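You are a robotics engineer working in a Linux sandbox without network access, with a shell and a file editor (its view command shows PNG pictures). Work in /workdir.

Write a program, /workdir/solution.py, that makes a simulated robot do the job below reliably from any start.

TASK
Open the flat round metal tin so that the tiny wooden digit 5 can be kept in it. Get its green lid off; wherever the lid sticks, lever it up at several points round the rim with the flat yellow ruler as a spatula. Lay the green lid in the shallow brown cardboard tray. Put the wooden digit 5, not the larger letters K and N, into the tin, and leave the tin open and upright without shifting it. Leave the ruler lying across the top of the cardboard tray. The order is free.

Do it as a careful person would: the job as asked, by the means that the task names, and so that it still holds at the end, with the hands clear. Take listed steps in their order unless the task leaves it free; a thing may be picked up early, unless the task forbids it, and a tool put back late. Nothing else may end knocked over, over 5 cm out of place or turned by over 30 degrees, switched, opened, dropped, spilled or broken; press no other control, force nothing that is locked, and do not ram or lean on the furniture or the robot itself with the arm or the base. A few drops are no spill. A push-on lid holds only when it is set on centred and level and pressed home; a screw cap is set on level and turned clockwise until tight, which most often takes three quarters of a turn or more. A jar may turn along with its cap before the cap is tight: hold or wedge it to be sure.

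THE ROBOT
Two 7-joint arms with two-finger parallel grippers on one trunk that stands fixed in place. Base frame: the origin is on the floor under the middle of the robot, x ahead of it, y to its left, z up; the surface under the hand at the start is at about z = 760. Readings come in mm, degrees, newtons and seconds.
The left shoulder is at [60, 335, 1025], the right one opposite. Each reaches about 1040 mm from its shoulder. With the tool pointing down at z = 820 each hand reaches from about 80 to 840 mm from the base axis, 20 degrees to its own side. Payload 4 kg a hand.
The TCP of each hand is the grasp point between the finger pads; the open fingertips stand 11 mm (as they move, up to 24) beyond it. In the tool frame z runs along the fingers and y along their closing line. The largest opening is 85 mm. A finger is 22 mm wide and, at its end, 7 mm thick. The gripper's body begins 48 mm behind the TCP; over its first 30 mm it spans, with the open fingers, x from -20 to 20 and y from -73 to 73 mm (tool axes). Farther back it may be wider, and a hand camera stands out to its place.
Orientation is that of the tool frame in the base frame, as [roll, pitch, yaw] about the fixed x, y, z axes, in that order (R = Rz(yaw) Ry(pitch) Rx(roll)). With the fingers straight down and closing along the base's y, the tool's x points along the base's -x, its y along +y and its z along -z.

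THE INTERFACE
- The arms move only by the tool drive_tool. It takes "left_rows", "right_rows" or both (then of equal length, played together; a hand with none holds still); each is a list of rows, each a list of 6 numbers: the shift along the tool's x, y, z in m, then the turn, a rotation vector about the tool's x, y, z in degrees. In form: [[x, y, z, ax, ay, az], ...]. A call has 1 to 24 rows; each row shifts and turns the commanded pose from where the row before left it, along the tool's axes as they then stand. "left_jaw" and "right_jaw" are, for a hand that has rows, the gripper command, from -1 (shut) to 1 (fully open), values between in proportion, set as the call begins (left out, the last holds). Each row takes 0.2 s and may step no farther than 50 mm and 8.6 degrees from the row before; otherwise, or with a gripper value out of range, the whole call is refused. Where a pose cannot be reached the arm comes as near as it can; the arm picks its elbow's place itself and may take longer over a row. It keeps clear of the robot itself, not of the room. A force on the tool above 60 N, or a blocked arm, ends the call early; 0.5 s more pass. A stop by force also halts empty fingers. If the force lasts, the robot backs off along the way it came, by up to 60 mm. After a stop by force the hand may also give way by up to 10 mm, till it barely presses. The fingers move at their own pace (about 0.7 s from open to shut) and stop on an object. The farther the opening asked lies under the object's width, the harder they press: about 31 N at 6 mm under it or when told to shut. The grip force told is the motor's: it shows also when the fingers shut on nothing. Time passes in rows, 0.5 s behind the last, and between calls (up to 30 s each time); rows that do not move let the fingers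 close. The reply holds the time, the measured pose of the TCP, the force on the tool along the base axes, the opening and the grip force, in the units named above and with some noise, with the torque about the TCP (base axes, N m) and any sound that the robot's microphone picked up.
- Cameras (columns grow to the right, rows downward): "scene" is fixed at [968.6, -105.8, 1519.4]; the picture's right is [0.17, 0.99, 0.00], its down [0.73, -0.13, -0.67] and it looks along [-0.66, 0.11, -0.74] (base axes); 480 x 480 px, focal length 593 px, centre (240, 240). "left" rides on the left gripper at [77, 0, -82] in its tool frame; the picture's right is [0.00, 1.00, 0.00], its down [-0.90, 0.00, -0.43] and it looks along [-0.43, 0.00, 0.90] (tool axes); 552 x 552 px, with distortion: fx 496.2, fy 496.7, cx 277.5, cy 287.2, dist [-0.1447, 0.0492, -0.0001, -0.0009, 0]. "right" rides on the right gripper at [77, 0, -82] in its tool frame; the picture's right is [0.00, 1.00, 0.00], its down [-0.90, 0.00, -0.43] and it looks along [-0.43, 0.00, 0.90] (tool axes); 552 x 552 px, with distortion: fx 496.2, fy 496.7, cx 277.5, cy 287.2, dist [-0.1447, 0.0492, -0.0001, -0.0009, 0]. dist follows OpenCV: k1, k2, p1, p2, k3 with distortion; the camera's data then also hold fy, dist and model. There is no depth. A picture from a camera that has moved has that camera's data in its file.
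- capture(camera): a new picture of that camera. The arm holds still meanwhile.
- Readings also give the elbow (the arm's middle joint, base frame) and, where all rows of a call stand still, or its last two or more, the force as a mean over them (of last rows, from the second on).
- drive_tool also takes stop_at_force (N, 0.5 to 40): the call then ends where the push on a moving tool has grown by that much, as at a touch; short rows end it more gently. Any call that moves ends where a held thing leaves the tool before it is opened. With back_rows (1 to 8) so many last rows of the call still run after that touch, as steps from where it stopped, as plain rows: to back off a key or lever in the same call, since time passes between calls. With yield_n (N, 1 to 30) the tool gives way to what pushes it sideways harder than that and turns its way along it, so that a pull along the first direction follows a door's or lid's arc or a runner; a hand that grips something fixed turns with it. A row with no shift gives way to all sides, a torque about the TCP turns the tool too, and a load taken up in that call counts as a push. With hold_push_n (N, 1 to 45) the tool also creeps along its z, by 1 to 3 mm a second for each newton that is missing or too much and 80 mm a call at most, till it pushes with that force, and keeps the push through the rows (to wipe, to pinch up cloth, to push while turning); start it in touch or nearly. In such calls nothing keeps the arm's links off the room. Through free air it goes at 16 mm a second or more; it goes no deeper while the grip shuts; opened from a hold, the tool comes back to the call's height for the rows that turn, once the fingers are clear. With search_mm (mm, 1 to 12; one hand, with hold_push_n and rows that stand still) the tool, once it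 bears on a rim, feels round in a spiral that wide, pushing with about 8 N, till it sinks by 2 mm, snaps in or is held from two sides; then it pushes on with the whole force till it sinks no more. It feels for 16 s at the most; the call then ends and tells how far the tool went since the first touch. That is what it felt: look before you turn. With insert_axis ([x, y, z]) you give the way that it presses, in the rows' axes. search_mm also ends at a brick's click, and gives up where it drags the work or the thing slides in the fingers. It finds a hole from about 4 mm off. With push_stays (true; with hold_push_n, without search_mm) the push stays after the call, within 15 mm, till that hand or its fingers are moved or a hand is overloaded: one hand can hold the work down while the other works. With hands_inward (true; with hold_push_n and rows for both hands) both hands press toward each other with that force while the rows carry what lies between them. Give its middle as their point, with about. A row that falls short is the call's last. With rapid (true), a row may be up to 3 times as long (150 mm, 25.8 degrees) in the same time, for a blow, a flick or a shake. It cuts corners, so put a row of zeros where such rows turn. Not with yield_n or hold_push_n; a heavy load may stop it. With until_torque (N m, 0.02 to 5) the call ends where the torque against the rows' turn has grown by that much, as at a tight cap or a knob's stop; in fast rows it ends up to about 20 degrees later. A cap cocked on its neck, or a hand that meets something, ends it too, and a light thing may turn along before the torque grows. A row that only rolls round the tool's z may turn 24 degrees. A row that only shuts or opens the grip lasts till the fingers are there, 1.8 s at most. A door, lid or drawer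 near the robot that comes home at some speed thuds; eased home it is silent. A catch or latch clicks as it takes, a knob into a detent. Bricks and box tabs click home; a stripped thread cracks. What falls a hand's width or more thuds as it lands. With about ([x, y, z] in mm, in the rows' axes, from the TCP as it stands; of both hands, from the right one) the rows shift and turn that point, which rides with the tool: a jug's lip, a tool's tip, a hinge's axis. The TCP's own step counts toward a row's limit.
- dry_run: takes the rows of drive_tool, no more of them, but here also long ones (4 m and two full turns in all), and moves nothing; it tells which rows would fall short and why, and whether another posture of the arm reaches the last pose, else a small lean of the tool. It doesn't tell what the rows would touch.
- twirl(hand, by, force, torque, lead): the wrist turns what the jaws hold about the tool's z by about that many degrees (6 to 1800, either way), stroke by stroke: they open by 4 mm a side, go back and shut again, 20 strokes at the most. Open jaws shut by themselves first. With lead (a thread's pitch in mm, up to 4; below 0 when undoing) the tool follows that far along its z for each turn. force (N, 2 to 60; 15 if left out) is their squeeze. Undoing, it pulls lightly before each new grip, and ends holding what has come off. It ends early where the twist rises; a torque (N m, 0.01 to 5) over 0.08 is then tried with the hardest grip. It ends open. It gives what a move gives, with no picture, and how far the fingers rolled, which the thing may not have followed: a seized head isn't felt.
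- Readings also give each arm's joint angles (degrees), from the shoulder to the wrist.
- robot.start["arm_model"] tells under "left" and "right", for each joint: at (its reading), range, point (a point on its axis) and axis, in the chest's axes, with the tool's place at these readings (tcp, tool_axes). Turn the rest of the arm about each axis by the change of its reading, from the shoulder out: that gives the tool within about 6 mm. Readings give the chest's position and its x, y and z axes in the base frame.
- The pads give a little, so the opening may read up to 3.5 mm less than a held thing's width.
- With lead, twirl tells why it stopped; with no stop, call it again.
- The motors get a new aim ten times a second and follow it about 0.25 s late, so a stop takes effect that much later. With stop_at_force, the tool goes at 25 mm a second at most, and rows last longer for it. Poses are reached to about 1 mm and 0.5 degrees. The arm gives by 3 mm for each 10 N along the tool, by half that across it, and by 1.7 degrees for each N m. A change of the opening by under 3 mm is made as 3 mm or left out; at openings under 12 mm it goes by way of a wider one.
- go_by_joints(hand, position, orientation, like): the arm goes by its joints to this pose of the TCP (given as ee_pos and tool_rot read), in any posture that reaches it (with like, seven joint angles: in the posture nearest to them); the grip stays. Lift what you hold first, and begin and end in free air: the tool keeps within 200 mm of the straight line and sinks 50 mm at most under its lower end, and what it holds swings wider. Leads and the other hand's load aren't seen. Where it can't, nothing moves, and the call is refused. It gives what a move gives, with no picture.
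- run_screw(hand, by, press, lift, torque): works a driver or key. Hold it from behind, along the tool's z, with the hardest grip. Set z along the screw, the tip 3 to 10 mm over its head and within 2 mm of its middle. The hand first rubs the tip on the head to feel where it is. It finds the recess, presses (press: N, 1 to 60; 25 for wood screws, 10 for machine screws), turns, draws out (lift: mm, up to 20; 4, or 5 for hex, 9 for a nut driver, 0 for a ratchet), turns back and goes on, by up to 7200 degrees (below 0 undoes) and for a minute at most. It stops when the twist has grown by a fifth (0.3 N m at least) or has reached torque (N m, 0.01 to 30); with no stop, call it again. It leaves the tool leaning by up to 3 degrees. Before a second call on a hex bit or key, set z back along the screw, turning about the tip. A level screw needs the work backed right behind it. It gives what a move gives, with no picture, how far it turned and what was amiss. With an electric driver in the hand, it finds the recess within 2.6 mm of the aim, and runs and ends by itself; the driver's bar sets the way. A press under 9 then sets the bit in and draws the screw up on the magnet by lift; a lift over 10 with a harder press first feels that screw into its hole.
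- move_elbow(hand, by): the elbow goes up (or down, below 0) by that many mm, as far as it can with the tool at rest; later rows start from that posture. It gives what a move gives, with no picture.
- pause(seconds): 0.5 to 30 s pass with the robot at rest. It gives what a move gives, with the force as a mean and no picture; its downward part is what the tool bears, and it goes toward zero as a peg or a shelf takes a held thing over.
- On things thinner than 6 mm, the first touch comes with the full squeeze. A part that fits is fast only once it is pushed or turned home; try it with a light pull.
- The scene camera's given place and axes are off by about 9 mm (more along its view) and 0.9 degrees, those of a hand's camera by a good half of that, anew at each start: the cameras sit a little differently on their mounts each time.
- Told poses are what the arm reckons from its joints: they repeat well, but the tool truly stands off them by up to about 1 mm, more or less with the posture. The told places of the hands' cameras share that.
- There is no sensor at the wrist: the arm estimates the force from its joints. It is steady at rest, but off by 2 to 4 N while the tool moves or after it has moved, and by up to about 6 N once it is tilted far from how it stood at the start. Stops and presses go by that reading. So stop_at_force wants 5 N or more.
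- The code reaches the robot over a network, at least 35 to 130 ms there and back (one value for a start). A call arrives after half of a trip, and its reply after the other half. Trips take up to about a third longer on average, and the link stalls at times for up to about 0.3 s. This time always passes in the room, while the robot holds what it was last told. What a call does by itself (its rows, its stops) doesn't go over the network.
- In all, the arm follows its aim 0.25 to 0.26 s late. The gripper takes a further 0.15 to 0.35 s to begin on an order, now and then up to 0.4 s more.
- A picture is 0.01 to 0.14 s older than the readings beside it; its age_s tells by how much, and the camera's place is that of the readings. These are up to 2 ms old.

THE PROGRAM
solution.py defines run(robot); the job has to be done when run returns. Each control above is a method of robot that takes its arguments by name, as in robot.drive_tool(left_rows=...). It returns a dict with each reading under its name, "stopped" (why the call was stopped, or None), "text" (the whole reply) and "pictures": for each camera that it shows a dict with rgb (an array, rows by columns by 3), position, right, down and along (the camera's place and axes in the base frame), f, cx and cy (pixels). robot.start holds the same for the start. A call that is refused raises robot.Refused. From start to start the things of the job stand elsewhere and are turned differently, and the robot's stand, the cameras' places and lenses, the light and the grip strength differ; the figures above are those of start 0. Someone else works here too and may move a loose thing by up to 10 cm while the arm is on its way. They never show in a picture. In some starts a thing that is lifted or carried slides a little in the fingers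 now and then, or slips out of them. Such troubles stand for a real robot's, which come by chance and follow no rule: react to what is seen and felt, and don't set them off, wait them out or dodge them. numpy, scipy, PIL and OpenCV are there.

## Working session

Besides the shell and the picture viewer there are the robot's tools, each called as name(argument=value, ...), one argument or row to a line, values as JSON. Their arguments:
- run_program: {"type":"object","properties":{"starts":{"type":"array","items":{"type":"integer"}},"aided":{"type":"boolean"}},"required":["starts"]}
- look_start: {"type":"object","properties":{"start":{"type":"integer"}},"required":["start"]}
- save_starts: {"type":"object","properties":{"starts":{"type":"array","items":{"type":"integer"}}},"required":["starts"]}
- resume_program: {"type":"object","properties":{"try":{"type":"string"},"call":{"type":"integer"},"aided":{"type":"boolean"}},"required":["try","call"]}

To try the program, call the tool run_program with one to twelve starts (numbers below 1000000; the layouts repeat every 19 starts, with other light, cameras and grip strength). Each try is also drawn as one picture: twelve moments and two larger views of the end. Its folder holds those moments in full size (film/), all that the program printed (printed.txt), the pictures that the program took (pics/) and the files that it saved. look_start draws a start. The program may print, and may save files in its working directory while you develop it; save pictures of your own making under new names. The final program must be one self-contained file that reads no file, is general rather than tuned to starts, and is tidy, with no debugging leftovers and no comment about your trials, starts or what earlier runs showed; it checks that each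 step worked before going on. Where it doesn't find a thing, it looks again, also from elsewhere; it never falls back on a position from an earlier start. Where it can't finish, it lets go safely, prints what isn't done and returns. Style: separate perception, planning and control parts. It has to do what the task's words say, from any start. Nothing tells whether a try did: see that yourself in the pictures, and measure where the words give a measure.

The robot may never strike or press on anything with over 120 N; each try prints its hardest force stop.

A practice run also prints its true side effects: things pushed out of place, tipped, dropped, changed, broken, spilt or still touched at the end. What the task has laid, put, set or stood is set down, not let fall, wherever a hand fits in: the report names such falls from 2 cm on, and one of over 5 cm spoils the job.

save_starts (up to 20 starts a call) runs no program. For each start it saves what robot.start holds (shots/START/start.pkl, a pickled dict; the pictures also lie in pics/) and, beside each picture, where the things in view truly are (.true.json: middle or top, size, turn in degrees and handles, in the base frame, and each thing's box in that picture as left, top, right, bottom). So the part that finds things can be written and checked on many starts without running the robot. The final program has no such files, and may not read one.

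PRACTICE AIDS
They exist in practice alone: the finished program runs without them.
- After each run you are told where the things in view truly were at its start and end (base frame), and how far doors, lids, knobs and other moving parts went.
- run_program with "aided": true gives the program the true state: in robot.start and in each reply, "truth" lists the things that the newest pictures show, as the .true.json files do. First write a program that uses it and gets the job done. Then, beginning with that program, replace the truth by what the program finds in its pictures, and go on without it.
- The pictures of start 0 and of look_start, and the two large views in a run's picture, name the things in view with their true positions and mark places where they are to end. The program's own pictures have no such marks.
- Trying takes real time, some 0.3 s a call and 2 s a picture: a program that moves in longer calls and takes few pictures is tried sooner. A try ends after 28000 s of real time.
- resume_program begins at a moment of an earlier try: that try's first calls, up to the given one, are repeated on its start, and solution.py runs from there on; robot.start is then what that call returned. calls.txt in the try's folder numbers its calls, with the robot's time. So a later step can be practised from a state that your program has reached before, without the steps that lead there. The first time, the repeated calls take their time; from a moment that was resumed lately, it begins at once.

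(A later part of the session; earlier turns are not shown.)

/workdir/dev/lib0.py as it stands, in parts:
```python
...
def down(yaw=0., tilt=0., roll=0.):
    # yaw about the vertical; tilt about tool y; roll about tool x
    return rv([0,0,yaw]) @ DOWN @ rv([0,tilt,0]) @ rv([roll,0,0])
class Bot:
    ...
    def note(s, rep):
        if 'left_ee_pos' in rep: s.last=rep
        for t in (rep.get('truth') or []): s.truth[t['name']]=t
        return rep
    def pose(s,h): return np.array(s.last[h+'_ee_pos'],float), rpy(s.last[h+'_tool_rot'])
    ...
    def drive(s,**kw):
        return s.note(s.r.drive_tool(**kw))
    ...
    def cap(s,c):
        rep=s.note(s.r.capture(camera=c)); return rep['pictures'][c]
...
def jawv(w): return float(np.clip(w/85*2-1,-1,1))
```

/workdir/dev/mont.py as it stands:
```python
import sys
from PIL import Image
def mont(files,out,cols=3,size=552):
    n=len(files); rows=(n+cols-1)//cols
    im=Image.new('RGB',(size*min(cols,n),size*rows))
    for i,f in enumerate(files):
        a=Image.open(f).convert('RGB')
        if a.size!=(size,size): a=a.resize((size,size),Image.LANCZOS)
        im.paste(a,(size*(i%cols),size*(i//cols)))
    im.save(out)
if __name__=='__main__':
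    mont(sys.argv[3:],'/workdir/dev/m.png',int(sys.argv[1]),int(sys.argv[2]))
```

run_program(
  starts=[0],
  aided=true,
)

```text
start 0: the program ran to its end; ended at 120 s after 75 calls; force stops 0; side effects: none; picture: runs/005_start0/film.png
truly, at the start (base frame, mm): tin lid middle [520.0, 50.0, 775.0], turned 90.0 degrees; carton lid top [409.0, -164.0, 764.0], turned -130.0 degrees; wooden digit five middle [576.0, -22.0, 761.0], turned -101.0 degrees; needle tin middle [520.0, 50.0, 768.0], turned 90.0 degrees; ruler middle [387.0, 291.0, 761.0], turned -150.0 degrees; box lid middle [409.0, -164.0, 772.0], turned -130.0 degrees; plain panel middle [648.0, -147.0, 761.0], turned 85.0 degrees; wooden letter n middle [630.0, -245.0, 761.0], turned 65.0 degrees; slotted base middle [620.0, 140.0, 763.0], turned 94.0 degrees; wooden letter k middle [650.0, -280.0, 761.0], turned 110.0 degrees; engraved panel middle [658.0, -23.0, 761.0], turned 96.0 degrees; napkin holder middle [665.0, 375.0, 797.0], turned 93.0 degrees; napkin holder middle [742.0, 373.0, 797.0], turned 89.0 degrees; varnish bottle middle [857.0, 270.0, 820.0], turned 152.0 degrees; scorched panel middle [849.0, -116.0, 761.0], turned 102.0 degrees; sanding block middle [850.0, -270.0, 775.0], turned 170.0 degrees
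truly, at the end (base frame, mm): tin lid middle [480.0, 170.0, 765.0], turned 91.0 degrees; carton lid top [409.0, -164.0, 764.0], turned -130.0 degrees; wooden digit five middle [576.0, -22.0, 761.0], turned -101.0 degrees; needle tin middle [520.0, 51.0, 768.0], turned 90.0 degrees; ruler middle [387.0, 291.0, 761.0], turned -150.0 degrees; box lid middle [409.0, -164.0, 772.0], turned -130.0 degrees; slotted base middle [620.0, 140.0, 763.0], turned 94.0 degrees; engraved panel middle [658.0, -23.0, 761.0], turned 96.0 degrees; plain panel middle [648.0, -147.0, 761.0], turned 85.0 degrees; wooden letter n middle [630.0, -245.0, 761.0], turned 65.0 degrees; wooden letter k middle [650.0, -280.0, 761.0], turned 110.0 degrees
=0.2 stop=stopped in row 10 (left hand): the force on the tool changed by as much as was asked; the commanded pose now lies on the row's line, as far along as the tool got ["stopped in row 10 (left hand): the force on the tool changed by as much as was asked; the commanded pose now lies on the row's line, as far along as the tool got"]
      rest [480.3, 170.1, 784.4] 0.09999999999999998 z0 24.399999999999977
      up10 [480.5, 170.1, 794.2] -2.2
touch14 t=72.3 p=[480.7, 170.4, 784.4] r=[-180.0, 0.0, 179.9] F=[-0.9, -1.5, 0.2] w=14.5 g=0.0 stop=stopped in row 7 (left hand): the force on the tool changed by as much as was asked; the commanded pose now lies on the row's line, as far along as the tool got ["stopped in row 7 (left hand): the force on the tool changed by as much as was asked; the commanded pose now lies on the row's line, as far along as the tool got"]
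      rest [480.8, 170.4, 784.4] 2.1 z0 24.399999999999977
      up10 [480.2, 170.3, 794.2] 0.0
touch8 t=79.7 p=[480.3, 169.7, 784.4] r=[-180.0, 0.0, 179.9] F=[-0.6, -0.5, -1.6] w=8.8 g=0.0 stop=stopped in row 10 (left hand): the force on the tool changed by as much as was asked; the commanded pose now lies on the row's line, as far along as the tool got ["stopped in row 10 (left hand): the force on the tool changed by as much as was asked; the commanded pose now lies on the row's line, as far along as the tool got"]
      rest [480.4, 169.7, 784.4] -1.0000000000000002 z0 24.399999999999977
      up10 [480.4, 169.7, 794.4] 0.29999999999999993
touch0 t=86.9 p=[480.2, 170.4, 784.1] r=[-180.0, 0.0, -179.6] F=[-0.1, -0.3, -0.2] w=0.0 g=25.2 stop=stopped in row 10 (left hand): the force on the tool changed by as much as was asked; the commanded pose now lies on the row's line, as far along as the tool got ["stopped in row 10 (left hand): the force on the tool changed by as much as was asked; the commanded pose now lies on the row's line, as far along as the tool got"]
      rest [480.3, 170.4, 784.1] -0.6000000000000001 z0 24.100000000000023
      up10 [480.2, 170.1, 793.9] -1.2
setlid t=105.3 p=[480.0, 169.8, 777.8] r=[-180.0, 0.1, -179.6] F=[0.0, -1.9, -0.8] w=66.5 g=30.7 stop=stopped in row 24 (left hand): the force on the tool changed by as much as was asked; the commanded pose now lies on the row's line, as far along as the tool got ["stopped in row 24 (left hand): the force on the tool changed by as much as was asked; the commanded pose now lies on the row's line, as far along as the tool got"]
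```

```bash
cd /workdir; d=$(ls -d runs/* | tail -1); head -24 $d/printed.txt; python3 dev/mont.py 4 450 $(ls $d/pics/0*_left.png | grep -v 000_)
```

```text
touch85 t=11.7 p=[480.5, 169.9, 771.0] r=[-180.0, 0.0, -179.9] F=[-1.7, -0.5, 0.7] w=85.2 g=0.3 stop=stopped in row 22 (left hand): the force on the tool changed by as much as was asked; the commanded pose now lies on the row's line, as far along as the tool got ["stopped in row 22 (left hand): the force on the tool changed by as much as was asked; the commanded pose now lies on the row's line, as far along as the tool got"]
      rest [480.6, 170.0, 771.0] 1.2000000000000002 z0 11.0
      up10 [480.4, 169.9, 781.0] -0.3999999999999999
touch72 t=20.6 p=[480.1, 170.2, 775.5] r=[180.0, 0.0, -179.8] F=[0.7, -1.7, -0.4] w=72.5 g=0.3 stop=stopped in row 19 (left hand): the force on the tool changed by as much as was asked; the commanded pose now lies on the row's line, as far along as the tool got ["stopped in row 19 (left hand): the force on the tool changed by as much as was asked; the commanded pose now lies on the row's line, as far along as the tool got"]
      rest [480.2, 170.0, 775.6] 2.1 z0 15.600000000000023
      up10 [479.6, 170.0, 785.2] 0.5
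touch66 t=28.8 p=[480.8, 169.9, 777.5] r=[180.0, 0.0, -179.8] F=[-0.2, -2.3, 0.8] w=66.5 g=0.1 stop=stopped in row 16 (left hand): the force on the tool changed by as much as was asked; the commanded pose now lies on the row's line, as far along as the tool got ["stopped in row 16 (left hand): the force on the tool changed by as much as was asked; the commanded pose now lies on the row's line, as far along as the tool got"]
      rest [480.9, 169.8, 777.5] 2.5 z0 17.5
      up10 [480.5, 169.7, 787.4] 2.2
touch55 t=36.9 p=[480.3, 170.3, 779.9] r=[180.0, 0.0, 179.9] F=[-1.8, -1.4, 1.1] w=55.2 g=0.0 stop=stopped in row 15 (left hand): the force on the tool changed by as much as was asked; the commanded pose now lies on the row's line, as far along as the tool got ["stopped in row 15 (left hand): the force on the tool changed by as much as was asked; the commanded pose now lies on the row's line, as far along as the tool got"]
      rest [480.4, 170.4, 779.9] -0.29999999999999993 z0 19.899999999999977
      up10 [480.0, 170.7, 790.4] -3.5
touch42 t=44.4 p=[479.9, 169.2, 782.3] r=[180.0, 0.0, 179.9] F=[1.8, -2.5, -0.9] w=42.5 g=0.1 stop=stopped in row 12 (left hand): the force on the tool changed by as much as was asked; the commanded pose now lies on the row's line, as far along as the tool got ["stopped in row 12 (left hand): the force on the tool changed by as much as was asked; the commanded pose now lies on the row's line, as far along as the tool got"]
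      rest [480.0, 169.1, 782.3] 1.0999999999999999 z0 22.299999999999955
      up10 [480.4, 170.0, 791.9] 0.5
touch34 t=51.6 p=[479.4, 169.6, 783.5] r=[-180.0, 0.0, -179.6] F=[-0.8, -0.8, -0.5] w=34.5 g=0.0 stop=stopped in row 11 (left hand): the force on the tool changed by as much as was asked; the commanded pose now lies on the row's line, as far along as the tool got ["stopped in row 11 (left hand): the force on the tool changed by as much as was asked; the commanded pose now lies on the row's line, as far along as the tool got"]
      rest [479.6, 169.7, 783.4] 1.8 z0 23.399999999999977
      up10 [479.4, 170.0, 793.4] 1.4
touch24 t=58.6 p=[480.3, 169.6, 783.9] r=[-180.0, 0.0, 179.9] F=[0.3, -1.2, -0.5] w=24.5 g=0.0 stop=stopped in row 10 (left hand): the force on the tool changed by as much as was asked; the commanded pose now lies on the row's line, as far along as the tool got ["stopped in row 10 (left hand): the force on the tool changed by as much as was asked; the commanded pose now lies on the row's line, as far along as the tool got"]
      rest [480.5, 169.6, 783.9] 0.09999999999999998 z0 23.899999999999977
      up10 [480.3, 169.5, 794.2] -1.1
touch18 t=65.8 p=[480.2, 170.1, 784.4] r=[-180.0, 0.0, 179.9] F=[-0.1, -3.3, -0.1] w=18.5 g=0.2 stop=stopped in row 10 (left hand): the force on the tool changed by as much as was asked; the commanded pose now lies on the row's line, as far along as the tool got ["stopped in row 10 (left hand): the force on the tool changed by as much as was asked; the commanded pose now lies on the row's line, as far along as the tool got"]
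      rest [480.3, 170.1, 784.4] 0.09999999999999998 z0 24.399999999999977
      up10 [480.5, 170.1, 794.2] -2.2
```

View /workdir/dev/m.png

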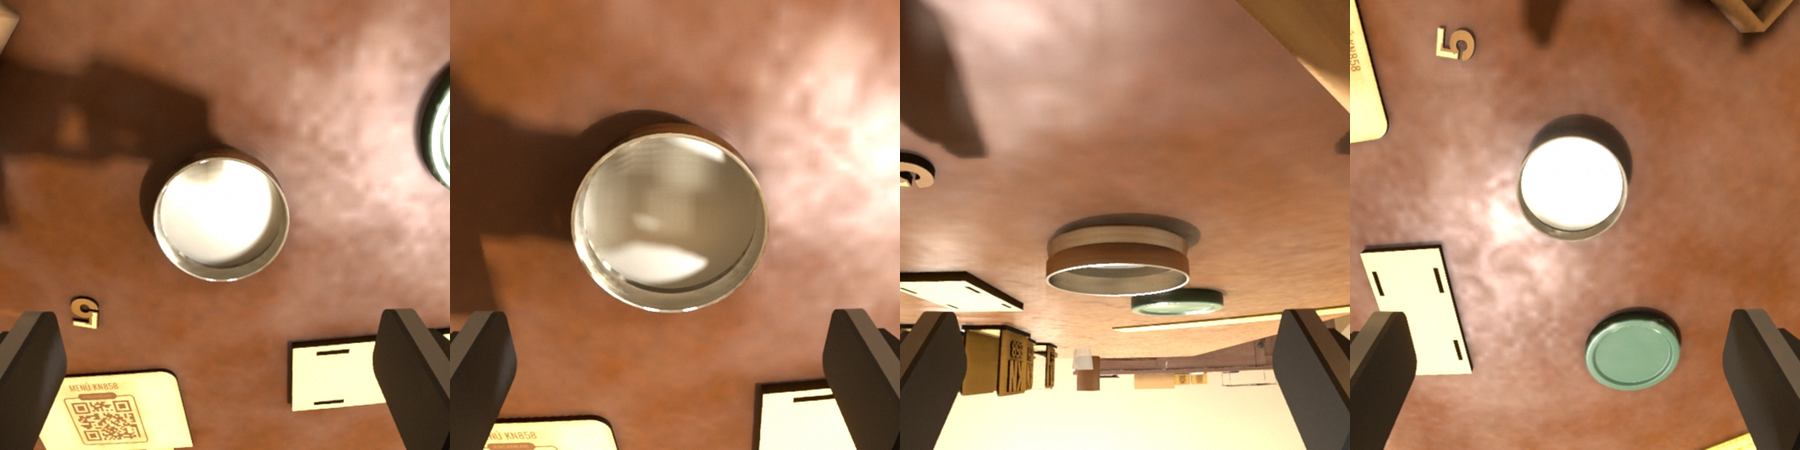

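```bash
cd /workdir; cat > dev/e4.py <<'E'
TIPW=[0,8,18,24,34,42,55,66,72,85]; TIPZ=[24.1,24.4,24.4,24.0,23.3,22.3,19.9,17.4,15.5,11.0]
def tip(w): return float(np.interp(w,TIPW,TIPZ))
class Arm:
    def __init__(s,b,h):
        s.b=b; s.h=h; s.cmd=b.pose(h)
    def go(s,p,R=None,jaw=None,step=40,ang=8,hold=1,tag='',about=None,**kw):
        b,h=s.b,s.h
        if R is None: R=s.cmd[1]
        p=np.array(p,float)
        rows=b.rows(h,p,R,step,ang,frm=s.cmd)+[[0.]*6]*hold
        if jaw is not None: kw[h+'_jaw']=jawv(jaw)
        for i in range(0,len(rows),24):
            rep=b.drive(**{h+'_rows':rows[i:i+24]},**kw)
            if rep['stopped']: break
        extra=[l for l in rep['text'].split('\n') if not l.startswith(('t:','left_','right_','chest','truth','left joints','right joints','stopped in'))]
        if rep['stopped'] or 'out of reach' in rep['text']: s.cmd=b.pose(h)
        else: s.cmd=(p,R)
        if tag or extra: print(f"{tag:7s} t={rep['t']:.0f} err={b.pose(h)[0]-p} F={rep[h+'_ft_force']} w={rep[h+'_width']} g={rep[h+'_grasp_force']} j={rep[h+'_joint angles']}",(rep['stopped'] or '')[:60],extra or '')
        return rep
    def jaw(s,w,tag=''): return s.go(*s.cmd,jaw=w,hold=2,tag=tag)
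def run(robot):
    b=Bot(robot); L=Arm(b,'left'); Rr=Arm(b,'right')
    def tr(n):
        b.cap('left'); 
        return b.truth[n]
    def tell(*ns): print('      ',[(n,b.truth[n]['centre'],b.truth[n]['yaw'],b.truth[n]['tilt']) for n in ns])
    Rr.go([300,-520,1080],tag='park')
    c=np.array(b.truth['tin lid']['centre'])
    r=b.truth['ruler']; psi=(r['yaw']-90)%180+90
    u=np.array([math.cos(math.radians(psi)),math.sin(math.radians(psi)),0])
    g=np.array(r['centre'])-u*(156-45)
    L.go([*L.cmd[0][:2],950],down(psi/2)); L.go([g[0],g[1],860],down(psi),jaw=46,tag='over'); b.cap('left')
    L.go([g[0],g[1],760+tip(34)+0.4],step=15,tag='down'); b.cap('left')
    L.jaw(26,'grip'); b.cap('left'); tell('ruler')
    tipT=np.array([45,0,L.cmd[0][2]-763])
    L.go(L.cmd[0]+[0,0,25],step=8,tag='lift'); b.cap('left'); tell('ruler')
    def at(az,rad,z,tilt):
        R=down(az,tilt); a=math.radians(az)
        return np.array([c[0]+rad*math.cos(a),c[1]+rad*math.sin(a),z])-R@tipT,R
    for az in (200,150,100):
        L.go(*at(az,50,790,8),tag='near',ang=5);  b.cap('left'); tell('ruler')
        L.go(*at(az,40,767,8),step=10,tag='low');  b.cap('left')
        L.go(*at(az,30,767,8),step=3,tag='in');  b.cap('left'); b.cap('scene'); tell('ruler','tin lid','needle tin')
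        L.go(*at(az,30,773.5,5),step=1.5,tag='up');  b.cap('left'); b.cap('scene');tell('ruler','tin lid','needle tin')
        L.go(*at(az,30,767,8),step=1.5,tag='dn')
        L.go(*at(az,50,767,8),step=5,tag='out');  b.cap('left'); tell('ruler','tin lid','needle tin')
    t=b.truth['box lid']; tc=np.array(t['centre']); a=math.radians(t['yaw']); lng=np.array([math.cos(a),math.sin(a),0])
    psi=(t['yaw']+90-180)%180+180
    u=np.array([math.cos(math.radians(psi)),math.sin(math.radians(psi)),0])
    g=tc-25*lng-u*111
    L.go(L.cmd[0]+[0,0,35],down(100))
    L.go([*L.cmd[0][:2],800+tipT[2]],down(psi),ang=5)
    L.go([g[0],g[1],800+tipT[2]],down(psi),ang=5,tag='tray'); b.cap('left'); tell('ruler')
    L.go([g[0],g[1],788.5+tipT[2]],step=3,tag='lay'); b.cap('left'); tell('ruler')
    L.jaw(46); L.go(L.cmd[0]+[0,0,60]); b.cap('left'); tell('ruler')
    psi=t['yaw']%180+0
    L.go([c[0],c[1],860],down(psi),jaw=80); b.cap('left'); c=np.array(b.truth['tin lid']['centre'])
    L.go([c[0],c[1],772+tip(66)],step=15); L.jaw(58,'griplid')
    L.go(L.cmd[0]+[0,0,24],step=5); b.cap('left')
    g=tc+45*lng
    L.go([g[0],g[1],L.cmd[0][2]]); L.go([g[0],g[1],764+1+tip(66)-1],step=2,stop_at_force=6,hold=0,tag='setlid')
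    L.jaw(74); L.go(L.cmd[0]+[0,0,70]); b.cap('left'); tell('ruler','tin lid')
    d=b.truth['wooden digit five']; psi=d['yaw']%180; g=d['centre']
    L.go([g[0],g[1],860],down(psi),jaw=28); b.cap('left');d=b.truth['wooden digit five']; g=d['centre']
    L.go([g[0],g[1],760+24.4+0.4],step=15,tag='down'); b.cap('left'); L.jaw(8,'grip5'); b.cap('left')
    L.go(L.cmd[0]+[0,0,24],step=5); b.cap('left'); tell('wooden digit five')
    L.go([c[0],c[1],L.cmd[0][2]]); b.cap('left')
    L.go([c[0],c[1],760+24.4-1],step=2,stop_at_force=6,hold=0,tag='set5'); print(L.cmd[0])
    L.jaw(24); L.go(L.cmd[0]+[0,0,60]); b.cap('left'); tell('wooden digit five','needle tin')
    L.go(L.cmd[0]+[0,100,150])
E
cat dev/lib0.py dev/e4.py > solution.py; python3 -c "
exec(open('dev/lib0.py').read())
print(down(0,8)@[1,0,0])"
```

```text
[-0.99  0.    0.14]
```

```bash
cd /workdir; sed -i 's/R=down(az,tilt)/R=down(az,-tilt)/' dev/e4.py; cat dev/lib0.py dev/e4.py > solution.py
```

```text
(no output)
```

run_program(
  starts=[0],
  aided=true,
)

```text
start 0: the program ran to its end; ended at 98 s after 85 calls; force stops 0; side effects: needle tin was pushed out of place; needle tin is still touched; picture: runs/006_start0/film.png
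truly, at the start (base frame, mm): tin lid middle [520.0, 50.0, 775.0], turned 90.0 degrees; carton lid top [409.0, -164.0, 764.0], turned -130.0 degrees; wooden digit five middle [576.0, -22.0, 761.0], turned -101.0 degrees; needle tin middle [520.0, 50.0, 768.0], turned 90.0 degrees; ruler middle [387.0, 291.0, 761.0], turned -150.0 degrees; box lid middle [409.0, -164.0, 772.0], turned -130.0 degrees; plain panel middle [648.0, -147.0, 761.0], turned 85.0 degrees; wooden letter n middle [630.0, -245.0, 761.0], turned 65.0 degrees; slotted base middle [620.0, 140.0, 763.0], turned 94.0 degrees; wooden letter k middle [650.0, -280.0, 761.0], turned 110.0 degrees; engraved panel middle [658.0, -23.0, 761.0], turned 96.0 degrees; napkin holder middle [665.0, 375.0, 797.0], turned 93.0 degrees; napkin holder middle [742.0, 373.0, 797.0], turned 89.0 degrees; varnish bottle middle [857.0, 270.0, 820.0], turned 152.0 degrees; scorched panel middle [849.0, -116.0, 761.0], turned 102.0 degrees; sanding block middle [850.0, -270.0, 775.0], turned 170.0 degrees
truly, at the end (base frame, mm): tin lid middle [380.0, -198.0, 769.0], turned 90.0 degrees; carton lid top [409.0, -164.0, 764.0], turned -130.0 degrees; wooden digit five middle [520.0, 150.0, 976.0], turned -101.0 degrees; needle tin middle [520.0, 150.0, 978.0], turned 90.0 degrees; ruler middle [445.0, 233.0, 761.0], turned -150.0 degrees; box lid middle [409.0, -164.0, 772.0], turned -130.0 degrees; slotted base middle [620.0, 140.0, 763.0], turned 94.0 degrees; engraved panel middle [658.0, -23.0, 761.0], turned 96.0 degrees; plain panel middle [648.0, -147.0, 761.0], turned 85.0 degrees
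0.74] F=[-1.5, -1.6, -2.3] w=26.5 g=0.0 j=[20.6, 42.2, -10.6, 91.5, 16.8, 53.1, 40.4]  
       [('ruler', [445.0, 233.0, 761.0], -150.0, 0)]
low     t=42 err=[-0.82 -0.34  0.54] F=[0.5, -1.7, -0.8] w=26.5 g=0.1 j=[21.9, 45.0, -10.1, 91.1, 17.3, 50.9, 39.0]  
in      t=43 err=[-1.15 -0.69  0.84] F=[1.8, -3.0, -0.5] w=26.5 g=0.1 j=[22.8, 45.6, -10.2, 89.7, 17.1, 51.8, 38.3]  
       [('ruler', [445.0, 233.0, 761.0], -150.0, 0), ('tin lid', [520.0, 50.0, 775.0], 90.0, 0), ('needle tin', [520.0, 50.0, 768.0], 90.0, 0)]
up      t=45 err=[-0.92 -0.92  0.96] F=[-0.5, -1.3, -0.6] w=26.5 g=0.0 j=[20.4, 44.1, -11.7, 91.8, 16.0, 49.1, 40.1]  
       [('ruler', [445.0, 233.0, 761.0], -150.0, 0), ('tin lid', [520.0, 50.0, 775.0], 90.0, 0), ('needle tin', [520.0, 50.0, 768.0], 90.0, 0)]
dn      t=46 err=[-0.95 -0.59  0.74] F=[-0.3, -2.3, -0.5] w=26.5 g=0.0 j=[22.7, 45.6, -10.3, 89.8, 17.1, 51.6, 38.3]  
out     t=48 err=[-0.98 -0.59  0.84] F=[0.2, -1.2, -2.6] w=26.5 g=0.1 j=[20.8, 44.3, -10.2, 92.6, 17.5, 49.9, 39.4]  
       [('ruler', [445.0, 233.0, 761.0], -150.0, 0), ('tin lid', [520.0, 50.0, 775.0], 90.0, 0), ('needle tin', [520.0, 50.0, 768.0], 90.0, 0)]
tray    t=58 err=[-1.84 -0.8   0.8 ] F=[-1.3, -1.7, -3.0] w=26.5 g=0.1 j=[27.7, 49.5, -47.7, 93.8, 42.4, 56.4, 130.1]  
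       [('ruler', [445.0, 233.0, 761.0], -150.0, 0)]
lay     t=60 err=[-1.14 -0.7   0.3 ] F=[1.1, -2.2, -0.5] w=26.5 g=0.1 j=[28.0, 50.5, -46.9, 94.3, 43.4, 55.0, 129.5]  
       [('ruler', [445.0, 233.0, 761.0], -150.0, 0)]
       [('ruler', [445.0, 233.0, 761.0], -150.0, 0)]
griplid t=70 err=[-1.3 -0.8  0.2] F=[-1.8, -2.2, -2.2] w=66.0 g=30.7 j=[16.7, 50.4, -26.0, 84.7, 25.6, 51.2, 79.5]  
setlid  t=78 err=[-1.17 -1.03  1.9 ] F=[-0.3, -0.1, 2.1] w=66.0 g=30.7 j=[47.9, 59.1, -24.4, 64.7, 23.8, 60.8, 57.1]  
       [('ruler', [445.0, 233.0, 761.0], -150.0, 0), ('tin lid', [380.0, -198.0, 769.0], 90.0, 0)]
down    t=85 err=[-0.8 -1.3 -0.9] F=[0.4, -3.2, -0.3] w=28.5 g=0.0 j=[26.0, 59.0, -18.9, 62.6, 18.4, 61.2, 55.9]  
grip5   t=87 err=[-0.7 -1.1 -0.2] F=[0.3, -2.9, -0.1] w=18.5 g=31.3 j=[26.0, 58.9, -18.9, 62.6, 18.4, 61.2, 56.0]  
       [('wooden digit five', [576.0, -21.0, 786.0], -101.0, 0)]
set5    t=93 err=[-0.3 -1.8  5.3] F=[1.0, -2.4, 0.0] w=18.5 g=30.5 j=[20.4, 49.1, -19.3, 85.0, 19.2, 49.2, 55.0] stopped in row 13 (left hand): the force on the tool changed 
[519.7  48.2 788.7]
       [('wooden digit five', [520.0, 50.0, 825.0], -101.0, 0), ('needle tin', [519.0, 50.0, 828.0], 90.0, 0)]
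```

```bash
cd /workdir; d=$(ls -d runs/* | tail -1); cut -c1-230 $d/printed.txt | head -42; python3 dev/mont.py 6 300 $(ls $d/pics/0*_left.png $d/pics/1*_left.png | grep -v 000_)
```

```text
park    t=4 err=[-0.6  0.3  0.1] F=[1.3, -0.6, 2.0] w=85.2 g=0.1 j=[-100.4, 41.3, -112.9, 99.4, 37.8, 97.3, 166.9]  
over    t=11 err=[0.37 0.   0.8 ] F=[-0.5, -0.5, -0.6] w=46.5 g=0.1 j=[8.5, 29.1, 15.5, 106.8, -10.7, 45.6, -17.2]  
down    t=13 err=[-0.33 -0.6   1.2 ] F=[-0.6, -3.4, -0.9] w=46.5 g=0.1 j=[6.2, 37.5, 12.4, 110.6, -14.0, 33.5, -14.4]  
grip    t=14 err=[-0.43 -0.6   1.  ] F=[-0.7, -3.4, -0.9] w=26.5 g=0.1 j=[6.2, 37.5, 12.4, 110.6, -14.0, 33.5, -14.4]  
       [('ruler', [445.0, 233.0, 761.0], -150.0, 0)]
lift    t=16 err=[-0.23 -0.7   1.  ] F=[-1.3, -1.1, -2.9] w=26.5 g=0.1 j=[7.0, 34.6, 13.5, 109.7, -12.9, 37.3, -15.3]  
       [('ruler', [445.0, 233.0, 761.0], -150.0, 0)]
near    t=19 err=[-0.95 -0.34  1.24] F=[0.1, -2.2, -1.6] w=26.5 g=0.0 j=[41.3, 41.7, 9.6, 91.6, -16.5, 53.2, -43.1]  
       [('ruler', [445.0, 233.0, 761.0], -150.0, 0)]
low     t=20 err=[-0.54 -0.16  1.04] F=[-1.5, -1.4, -0.5] w=26.5 g=0.1 j=[40.0, 44.5, 9.1, 91.2, -17.0, 50.9, -41.6]  
in      t=22 err=[-0.44  0.02  1.54] F=[-0.6, -1.9, -2.5] w=26.5 g=0.0 j=[39.1, 45.1, 9.2, 89.9, -16.8, 51.8, -41.0]  
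       [('ruler', [445.0, 233.0, 761.0], -150.0, 0), ('tin lid', [520.0, 50.0, 775.0], 90.0, 0), ('needle tin', [520.0, 50.0, 768.0], 90.0, 0)]
up      t=24 err=[-0.18 -0.42  1.26] F=[-0.9, -0.6, -1.6] w=26.5 g=0.0 j=[41.7, 43.6, 10.7, 91.8, -15.5, 49.3, -43.2]  
       [('ruler', [445.0, 233.0, 761.0], -150.0, 0), ('tin lid', [520.0, 50.0, 775.0], 90.0, 0), ('needle tin', [520.0, 50.0, 768.0], 90.0, 0)]
dn      t=25 err=[-0.74  0.12  1.04] F=[0.4, -3.5, -1.1] w=26.5 g=0.0 j=[39.1, 45.1, 9.3, 89.9, -16.7, 51.8, -41.2]  
out     t=27 err=[-0.75 -0.14  1.84] F=[1.3, -2.1, -0.1] w=26.5 g=0.0 j=[41.0, 43.9, 9.1, 92.5, -17.0, 50.1, -42.5]  
       [('ruler', [445.0, 233.0, 761.0], -150.0, 0), ('tin lid', [520.0, 50.0, 775.0], 90.0, 0), ('needle tin', [520.0, 50.0, 768.0], 90.0, 0)]
near    t=29 err=[-0.8  -0.64  1.64] F=[1.6, -3.1, -1.8] w=26.5 g=0.0 j=[30.9, 39.7, -0.6, 95.7, 0.0, 52.6, -1.5]  
       [('ruler', [445.0, 233.0, 761.0], -150.0, 0)]
low     t=31 err=[-0.46 -0.34  1.44] F=[0.1, -1.3, 0.2] w=26.5 g=0.1 j=[30.8, 43.0, -0.6, 94.3, 0.0, 50.7, -1.5]  
in      t=32 err=[-0.42 -1.04  1.34] F=[-2.0, -1.7, -0.4] w=26.5 g=0.1 j=[30.9, 44.0, -0.6, 92.1, 0.0, 52.0, -1.5]  
       [('ruler', [445.0, 233.0, 761.0], -150.0, 0), ('tin lid', [520.0, 50.0, 775.0], 90.0, 0), ('needle tin', [520.0, 50.0, 768.0], 90.0, 0)]
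up      t=34 err=[-0.76 -0.31  1.86] F=[-0.2, -2.0, -3.3] w=26.5 g=0.0 j=[30.8, 41.7, -0.7, 95.5, 0.2, 48.0, -1.3]  
       [('ruler', [445.0, 233.0, 761.0], -150.0, 0), ('tin lid', [520.0, 50.0, 775.0], 90.0, 0), ('needle tin', [520.0, 50.0, 768.0], 90.0, 0)]
dn      t=36 err=[-0.52 -0.94  1.24] F=[-0.5, -2.9, -0.8] w=26.5 g=0.1 j=[30.9, 43.9, -0.6, 92.3, 0.2, 51.7, -1.3]  
out     t=37 err=[-0.5  -1.14  1.94] F=[1.3, -1.9, -0.7] w=26.5 g=0.0 j=[30.9, 41.9, -0.7, 96.7, 0.3, 49.2, -1.5]  
       [('ruler', [445.0, 233.0, 761.0], -150.0, 0), ('tin lid', [520.0, 50.0, 775.0], 90.0, 0), ('needle tin', [520.0, 50.0, 768.0], 90.0, 0)]
near    t=40 err=[-0.78 -0.39  0.74] F=[-1.5, -1.6, -2.3] w=26.5 g=0.0 j=[20.6, 42.2, -10.6, 91.5, 16.8, 53.1, 40.4]  
       [('ruler', [445.0, 233.0, 761.0], -150.0, 0)]
low     t=42 err=[-0.82 -0.34  0.54] F=[0.5, -1.7, -0.8] w=26.5 g=0.1 j=[21.9, 45.0, -10.1, 91.1, 17.3, 50.9, 39.0]  
in      t=43 err=[-1.15 -0.69  0.84] F=[1.8, -3.0, -0.5] w=26.5 g=0.1 j=[22.8, 45.6, -10.2, 89.7, 17.1, 51.8, 38.3]  
       [('ruler', [445.0, 233.0, 761.0], -150.0, 0), ('tin lid', [520.0, 50.0, 775.0], 90.0, 0), ('needle tin', [520.0, 50.0, 768.0], 90.0, 0)]
up      t=45 err=[-0.92 -0.92  0.96] F=[-0.5, -1.3, -0.6] w=26.5 g=0.0 j=[20.4, 44.1, -11.7, 91.8, 16.0, 49.1, 40.1]  
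       [('ruler', [445.0, 233.0, 761.0], -150.0, 0), ('tin lid', [520.0, 50.0, 775.0], 90.0, 0), ('needle tin', [520.0, 50.0, 768.0], 90.0, 0)]
dn      t=46 err=[-0.95 -0.59  0.74] F=[-0.3, -2.3, -0.5] w=26.5 g=0.0 j=[22.7, 45.6, -10.3, 89.8, 17.1, 51.6, 38.3]  
out     t=48 err=[-0.98 -0.59  0.84] F=[0.2, -1.2, -2.6] w=26.5 g=0.1 j=[20.8, 44.3, -10.2, 92.6, 17.5, 49.9, 39.4]  
       [('ruler', [445.0, 233.0, 761.0], -150.0, 0), ('tin lid', [520.0, 50.0, 775.0], 90.0, 0), ('needle tin', [520.0, 50.0, 768.0], 90.0, 0)]
tray    t=58 err=[-1.84 -0.8   0.8 ] F=[-1.3, -1.7, -3.0] w=26.5 g=0.1 j=[27.7, 49.5, -47.7, 93.8, 42.4, 56.4, 130.1]  
       [('ruler', [445.0, 233.0, 761.0], -150.0, 0)]
lay     t=60 err=[-1.14 -0.7   0.3 ] F=[1.1, -2.2, -0.5] w=26.5 g=0.1 j=[28.0, 50.5, -46.9, 94.3, 43.4, 55.0, 129.5]  
       [('ruler', [445.0, 233.0, 761.0], -150.0, 0)]
       [('ruler', [445.0, 233.0, 761.0], -150.0, 0)]ls: cannot access 'runs/006_start0/pics/1*_left.png': No such file or directory
```

View /workdir/dev/m.png

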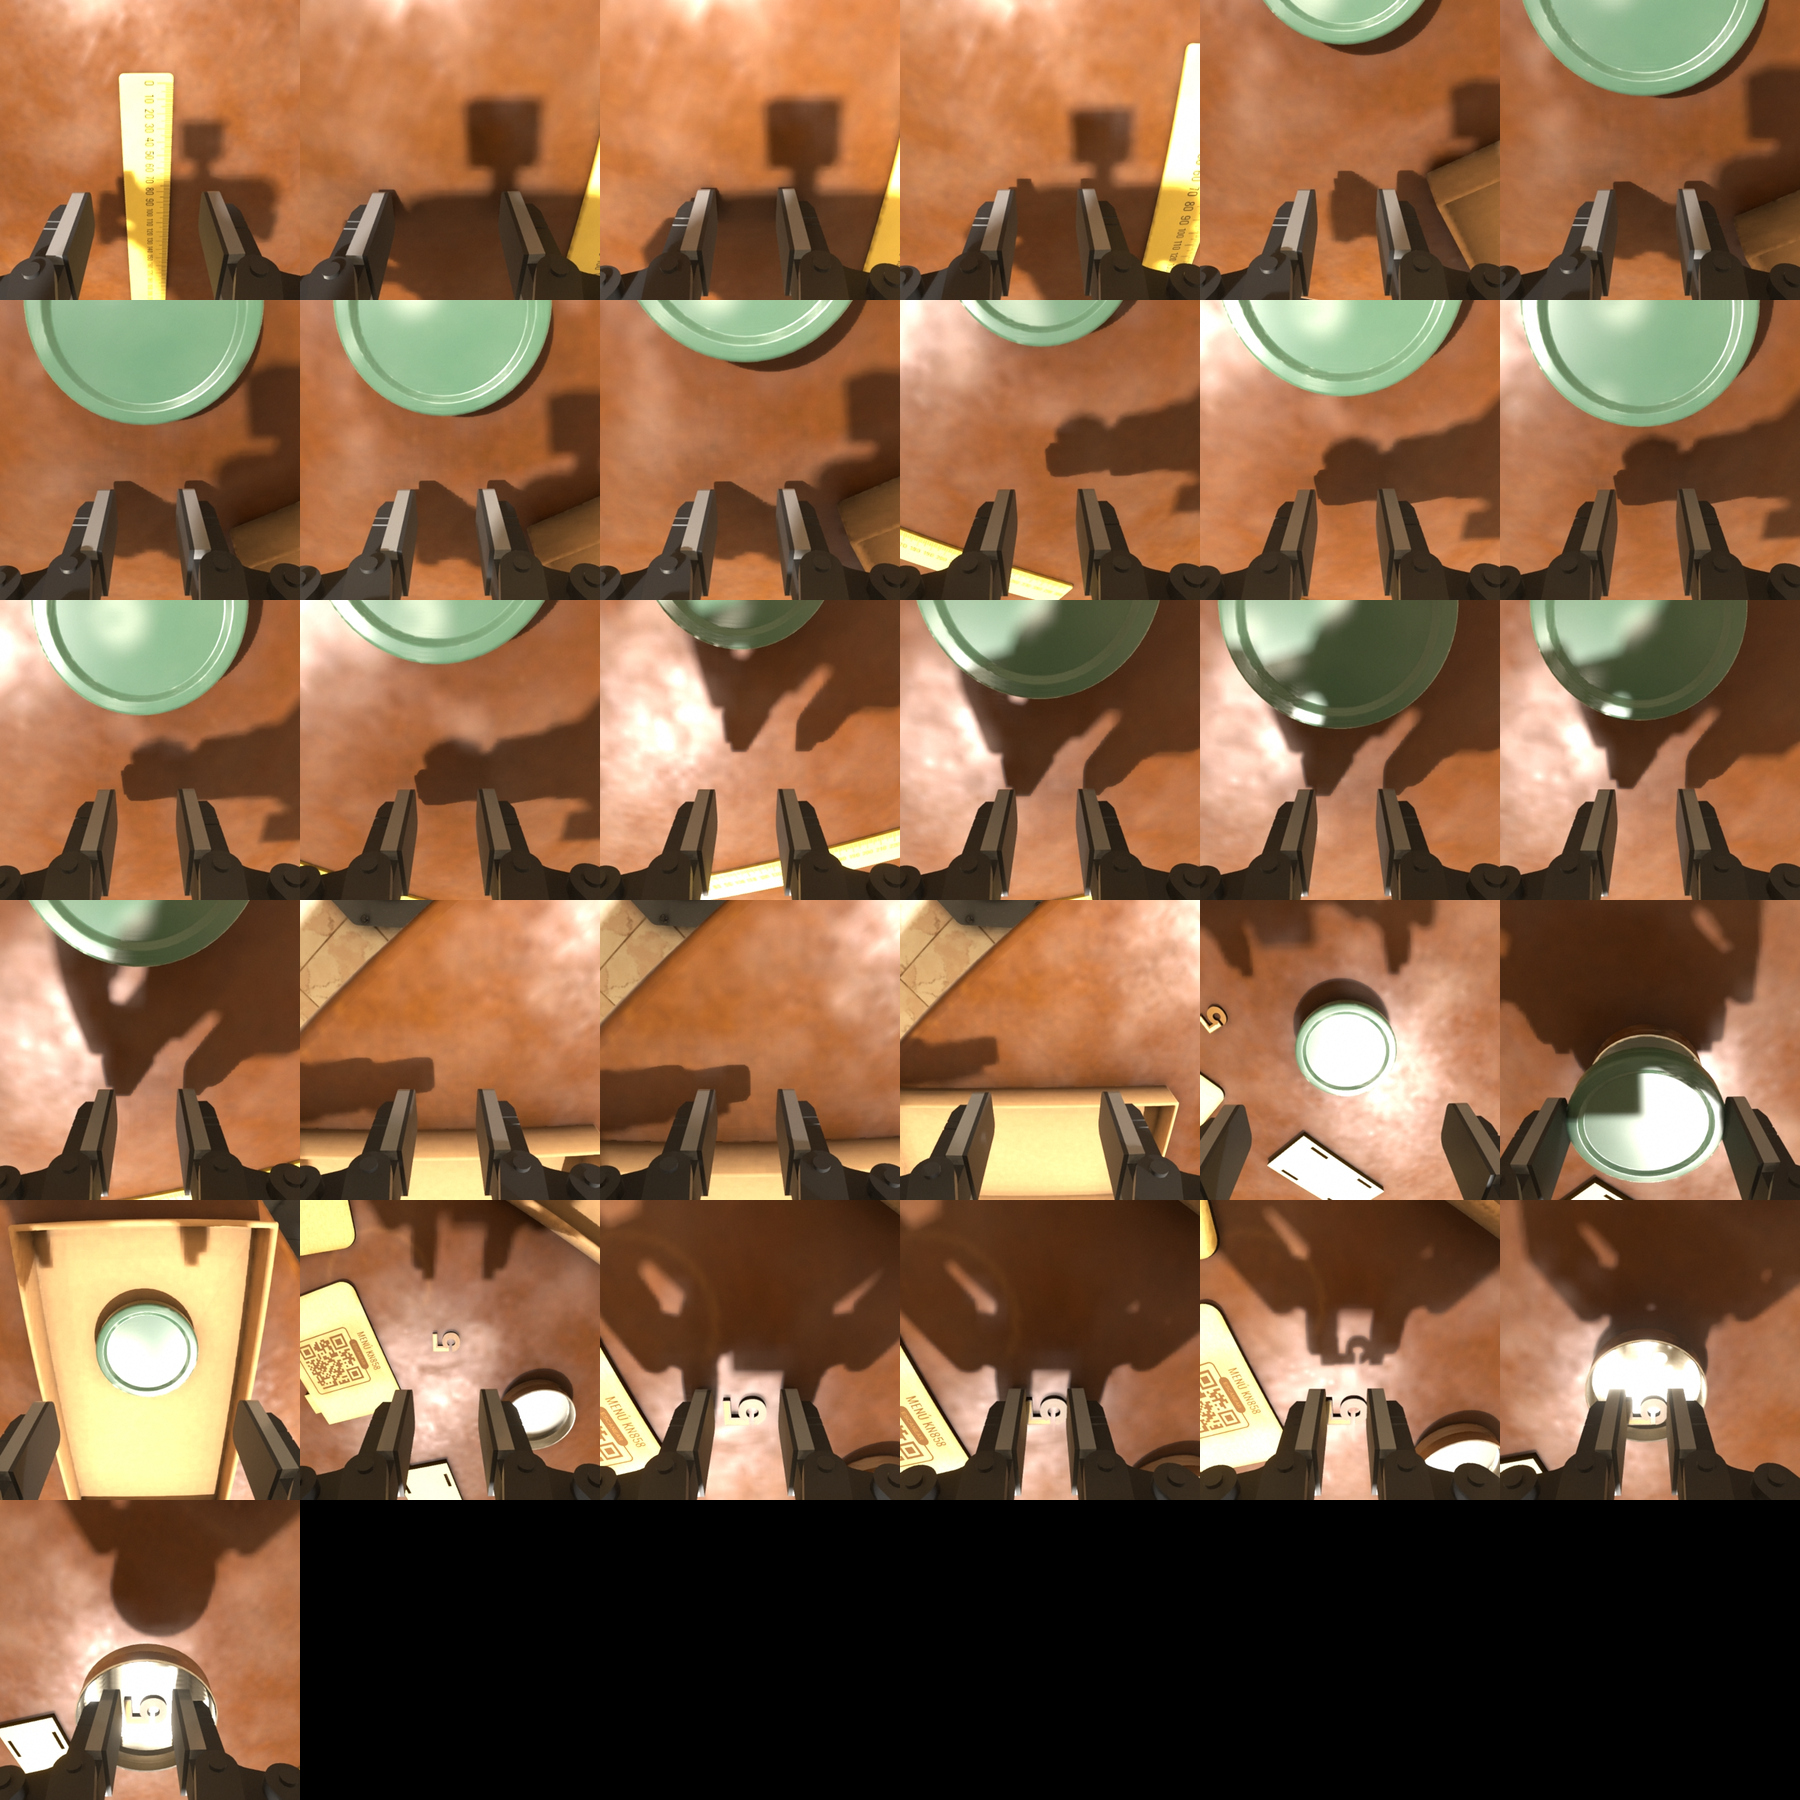

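```bash
cd /workdir; python3 - <<'E'
s=open('dev/e4.py').read()
head=s[:s.index('def run(robot):')]
open('dev/arm0.py','w').write(head)
E
cat > dev/e5.py <<'E'
import pickle
def run(robot):
    b=Bot(robot); L=Arm(b,'left'); Rr=Arm(b,'right'); data=[]
    def cap(A,tag):
        rep=b.note(robot.capture(camera=A.h))
        data.append(dict(tag=tag,hand=A.h,pic=rep['pictures'][A.h],pose=b.pose(A.h),width=rep[A.h+'_width'],truth={t['name']:t for t in rep['truth']},known=dict(b.truth)))
    def tell(*ns): print('      ',[(n[:10],b.truth[n]['centre'],b.truth[n]['yaw'],b.truth[n]['tilt']) for n in ns])
    def dirv(a): return np.array([math.cos(math.radians(a)),math.sin(math.radians(a)),0])
    def settle(A,p,R=None):
        for i in range(2):
            e=np.array(p)-b.pose(A.h)[0]
            if np.abs(e).max()<0.4: break
            A.go(A.cmd[0]+e,hold=1)
    for A in (L,Rr): data.append(dict(tag='start',hand=A.h,pic=robot.start['pictures'][A.h],pose=b.pose(A.h),width=85,truth=dict(b.truth),known=dict(b.truth)))
    Rr.go([290,-190,1100],down(0)); L.go([290,210,1100],down(0)); cap(L,'survey'); cap(Rr,'survey')
    c=np.array(b.truth['tin lid']['centre'])
    def calib(A,sg):
        for yaw,h,dx,dy in ((0,170,-20,50),(0,60,-15,0),(90,170,50,-60),(90,70,-30,0),(180,150,-60,40),(180,60,5,-10)):
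            R=down(sg*yaw); p=c*[1,1,0]+[0,0,780+h]+R@[dx,dy,0]
            A.go(p,R); cap(A,'calib')
    L.go([330,420,1000]); calib(Rr,-1); Rr.go([400,-220,1000],down(-90)); cap(Rr,'tray'); Rr.go([380,-430,1000],down(-90))
    L.go([450,200,1000]); calib(L,1)
    for z in (900,840,810,795):
        r=b.truth['ruler']; psi=(r['yaw']-90)%180+90
        g=np.array(r['centre'])-dirv(psi)*(156-45)
        L.go([g[0],g[1],max(z,L.cmd[0][2])],down(psi),jaw=46); L.go([g[0],g[1],z]); cap(L,'ruler'); tell('ruler')
    r=b.truth['ruler']; psi=(r['yaw']-90)%180+90
    g=np.array(r['centre'])-dirv(psi)*(156-45)
    L.go([g[0],g[1],795],down(psi)); p=[g[0],g[1],760+tip(34)+0.3]
    L.go(p,step=8); settle(L,p); cap(L,'rulerdown')
    L.jaw(26,'grip'); cap(L,'rulergrip')
    tipT=np.array([45,0,b.pose('left')[0][2]-763])
    L.go(L.cmd[0]+[0,0,25],step=8,tag='lift'); cap(L,'held'); tell('ruler')
    def at(az,rad,z,tilt):
        R=down(az,-tilt)
        return c*[1,1,0]+rad*dirv(az)+[0,0,z]-R@tipT,R
    for az in (200,150,100):
        L.go(*at(az,50,790,8),ang=5);  cap(L,'near')
        L.go(*at(az,38,767,8),step=10); settle(L,*at(az,38,767,8));  cap(L,'low'); tell('ruler')
        L.go(L.cmd[0]-8*dirv(az),step=3);  cap(L,'in'); tell('tin lid')
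        d=L.cmd[0]-at(az,30,767,8)[0]
        p,R=at(az,30,774,5); L.go(p+d,R,step=1.5,tag='up');  cap(L,'up'); b.cap('scene');tell('ruler','tin lid','needle tin')
        p,R=at(az,30,767,8); L.go(p+d,R,step=1.5)
        L.go(*at(az,50,767,8),step=5);  cap(L,'out'); tell('tin lid','needle tin'); c=np.array(b.truth['tin lid']['centre'])
    L.go(*at(100,60,790,8)); L.go(*at(130,240,775,0)); cap(L,'held')
    t=b.truth['box lid']; tc=np.array(t['centre']); lng=dirv(t['yaw'])
    psi=t['yaw']%180-180
    Rr.go([c[0],c[1],900],down(psi),jaw=80)
    for z in (860,820):
        Rr.go([c[0],c[1],z]); cap(Rr,'lid'); c=np.array(b.truth['tin lid']['centre'])
    p=[c[0],c[1],772+tip(66)]; Rr.go(p,step=10); settle(Rr,p); cap(Rr,'liddown'); Rr.jaw(58,'griplid'); cap(Rr,'lidgrip')
    Rr.go(Rr.cmd[0]+[0,0,10],step=3); cap(Rr,'lidup10'); Rr.go(Rr.cmd[0]+[0,0,14],step=5); cap(Rr,'lidup24'); tell('tin lid','needle tin')
    g=tc+30*lng
    Rr.go([g[0],g[1],Rr.cmd[0][2]]); cap(Rr,'lidovertray'); tell('tin lid','box lid')
    t=b.truth['box lid']; tc=np.array(t['centre']); lng=dirv(t['yaw']); g=tc+30*lng; Rr.go([g[0],g[1],Rr.cmd[0][2]])
    Rr.go([g[0],g[1],764+tip(66)-2],step=2,stop_at_force=6,hold=0); print('setlid',Rr.cmd[0])
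    Rr.jaw(74); Rr.go(Rr.cmd[0]+[0,0,80]); cap(Rr,'lidintray'); Rr.go([tc[0],tc[1],1000]); cap(Rr,'tray'); tell('tin lid','box lid')
    Rr.go([380,-450,1000],down(-90))
    t=b.truth['box lid']; tc=np.array(t['centre'])
    psi=min([(t['yaw']+90)%180,(t['yaw']+90)%180+180],key=lambda a:np.linalg.norm((tc-dirv(a)*111-[60,335,0])[:2]))
    g=tc-dirv(psi)*111
    L.go([*L.cmd[0][:2],798+tipT[2]]); L.go([g[0],g[1],798+tipT[2]],down(psi),ang=5,tag='tray'); cap(L,'rulerovertray'); tell('ruler','box lid')
    L.go([g[0],g[1],788.5+tipT[2]],step=3,tag='lay'); tell('ruler')
    L.jaw(46); L.go(L.cmd[0]+[0,0,60]); L.go([450,150,980],down(180)); cap(L,'tin'); 
    Rr.go([tc[0],tc[1],1000]); cap(Rr,'rulerontray'); tell('ruler','box lid'); Rr.go([380,-450,1000],down(-90))
    for z in (900,840,810,795):
        d=b.truth['wooden digit five']; psi=(d['yaw']+90-100)%180+100; g=d['centre']
        L.go([g[0],g[1],max(z,L.cmd[0][2])],down(psi),jaw=24); L.go([g[0],g[1],z]); cap(L,'digit'); tell('wooden digit five')
    g=b.truth['wooden digit five']['centre']; p=[g[0],g[1],760+24.4+0.3]
    L.go(p,step=8); settle(L,p); cap(L,'digitdown'); L.jaw(4,'grip5')
    L.go(L.cmd[0]+[0,0,24],step=5); cap(L,'digitheld')
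    c=np.array(b.truth['needle tin']['centre'])
    p=[c[0],c[1],L.cmd[0][2]]; L.go(p); settle(L,p); cap(L,'digitovertin'); tell('wooden digit five','needle tin')
    L.go(L.cmd[0]-[0,0,26],step=2,stop_at_force=6,hold=0); print('set5',b.pose('left')[0])
    L.jaw(18); L.go(L.cmd[0]+[0,0,20],step=5); cap(L,'left20'); L.go(L.cmd[0]+[0,0,50]); L.jaw(60); cap(L,'digitintin'); tell('wooden digit five','needle tin')
    L.go(L.cmd[0]+[0,0,30],down(200)); cap(L,'digitintin')
    L.go(L.cmd[0]+[0,100,150])
    pickle.dump(data,open('data.pkl','wb'))
E
cat dev/lib0.py dev/arm0.py dev/e5.py > solution.py
```

```text
(no output)
```

run_program(
  starts=[0],
  aided=true,
)

```text
start 0: the program crashed; ended at 4 s after 3 calls; force stops 0; side effects: none; picture: runs/007_start0/film.png
truly, at the start (base frame, mm): tin lid middle [520.0, 50.0, 775.0], turned 90.0 degrees; carton lid top [409.0, -164.0, 764.0], turned -130.0 degrees; wooden digit five middle [576.0, -22.0, 761.0], turned -101.0 degrees; needle tin middle [520.0, 50.0, 768.0], turned 90.0 degrees; ruler middle [387.0, 291.0, 761.0], turned -150.0 degrees; box lid middle [409.0, -164.0, 772.0], turned -130.0 degrees; plain panel middle [648.0, -147.0, 761.0], turned 85.0 degrees; wooden letter n middle [630.0, -245.0, 761.0], turned 65.0 degrees; slotted base middle [620.0, 140.0, 763.0], turned 94.0 degrees; wooden letter k middle [650.0, -280.0, 761.0], turned 110.0 degrees; engraved panel middle [658.0, -23.0, 761.0], turned 96.0 degrees; napkin holder middle [665.0, 375.0, 797.0], turned 93.0 degrees; napkin holder middle [742.0, 373.0, 797.0], turned 89.0 degrees; varnish bottle middle [857.0, 270.0, 820.0], turned 152.0 degrees; scorched panel middle [849.0, -116.0, 761.0], turned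 102.0 degrees; sanding block middle [850.0, -270.0, 775.0], turned 170.0 degrees
truly, at the end (base frame, mm): tin lid middle [520.0, 50.0, 775.0], turned 90.0 degrees; carton lid top [409.0, -164.0, 764.0], turned -130.0 degrees; wooden digit five middle [576.0, -22.0, 761.0], turned -101.0 degrees; needle tin middle [520.0, 50.0, 768.0], turned 90.0 degrees; ruler middle [387.0, 291.0, 761.0], turned -150.0 degrees; box lid middle [409.0, -164.0, 772.0], turned -130.0 degrees
Traceback (most recent call last):
  File "solution.py", line 84, in run
    Rr.go([290,-190,1100],down(0)); L.go([290,210,1100],down(0)); cap(L,'survey'); cap(Rr,'survey')
                                                                  ~~~^^^^^^^^^^^^
  File "solution.py", line 75, in cap
    data.append(dict(tag=tag,hand=A.h,pic=rep['pictures'][A.h],pose=b.pose(A.h),width=rep[A.h+'_width'],truth={t['name']:t for t in rep['truth']},known=dict(b.truth)))
                                                                                      ~~~^^^^^^^^^^^^^^
KeyError: 'left_width'
```

```bash
cd /workdir; d=$(ls -d runs/* | tail -1); ls $d; cut -c1-200 $d/printed.txt | head -24
```

```text
calls.txt
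film
film.png
pics
printed.txt
solution.py
Traceback (most recent call last):
  File "solution.py", line 84, in run
    Rr.go([290,-190,1100],down(0)); L.go([290,210,1100],down(0)); cap(L,'survey'); cap(Rr,'survey')
                                                                  ~~~^^^^^^^^^^^^
  File "solution.py", line 75, in cap
    data.append(dict(tag=tag,hand=A.h,pic=rep['pictures'][A.h],pose=b.pose(A.h),width=rep[A.h+'_width'],truth={t['name']:t for t in rep['truth']},known=dict(b.truth)))
                                                                                      ~~~^^^^^^^^^^^^^^
KeyError: 'left_width'
```

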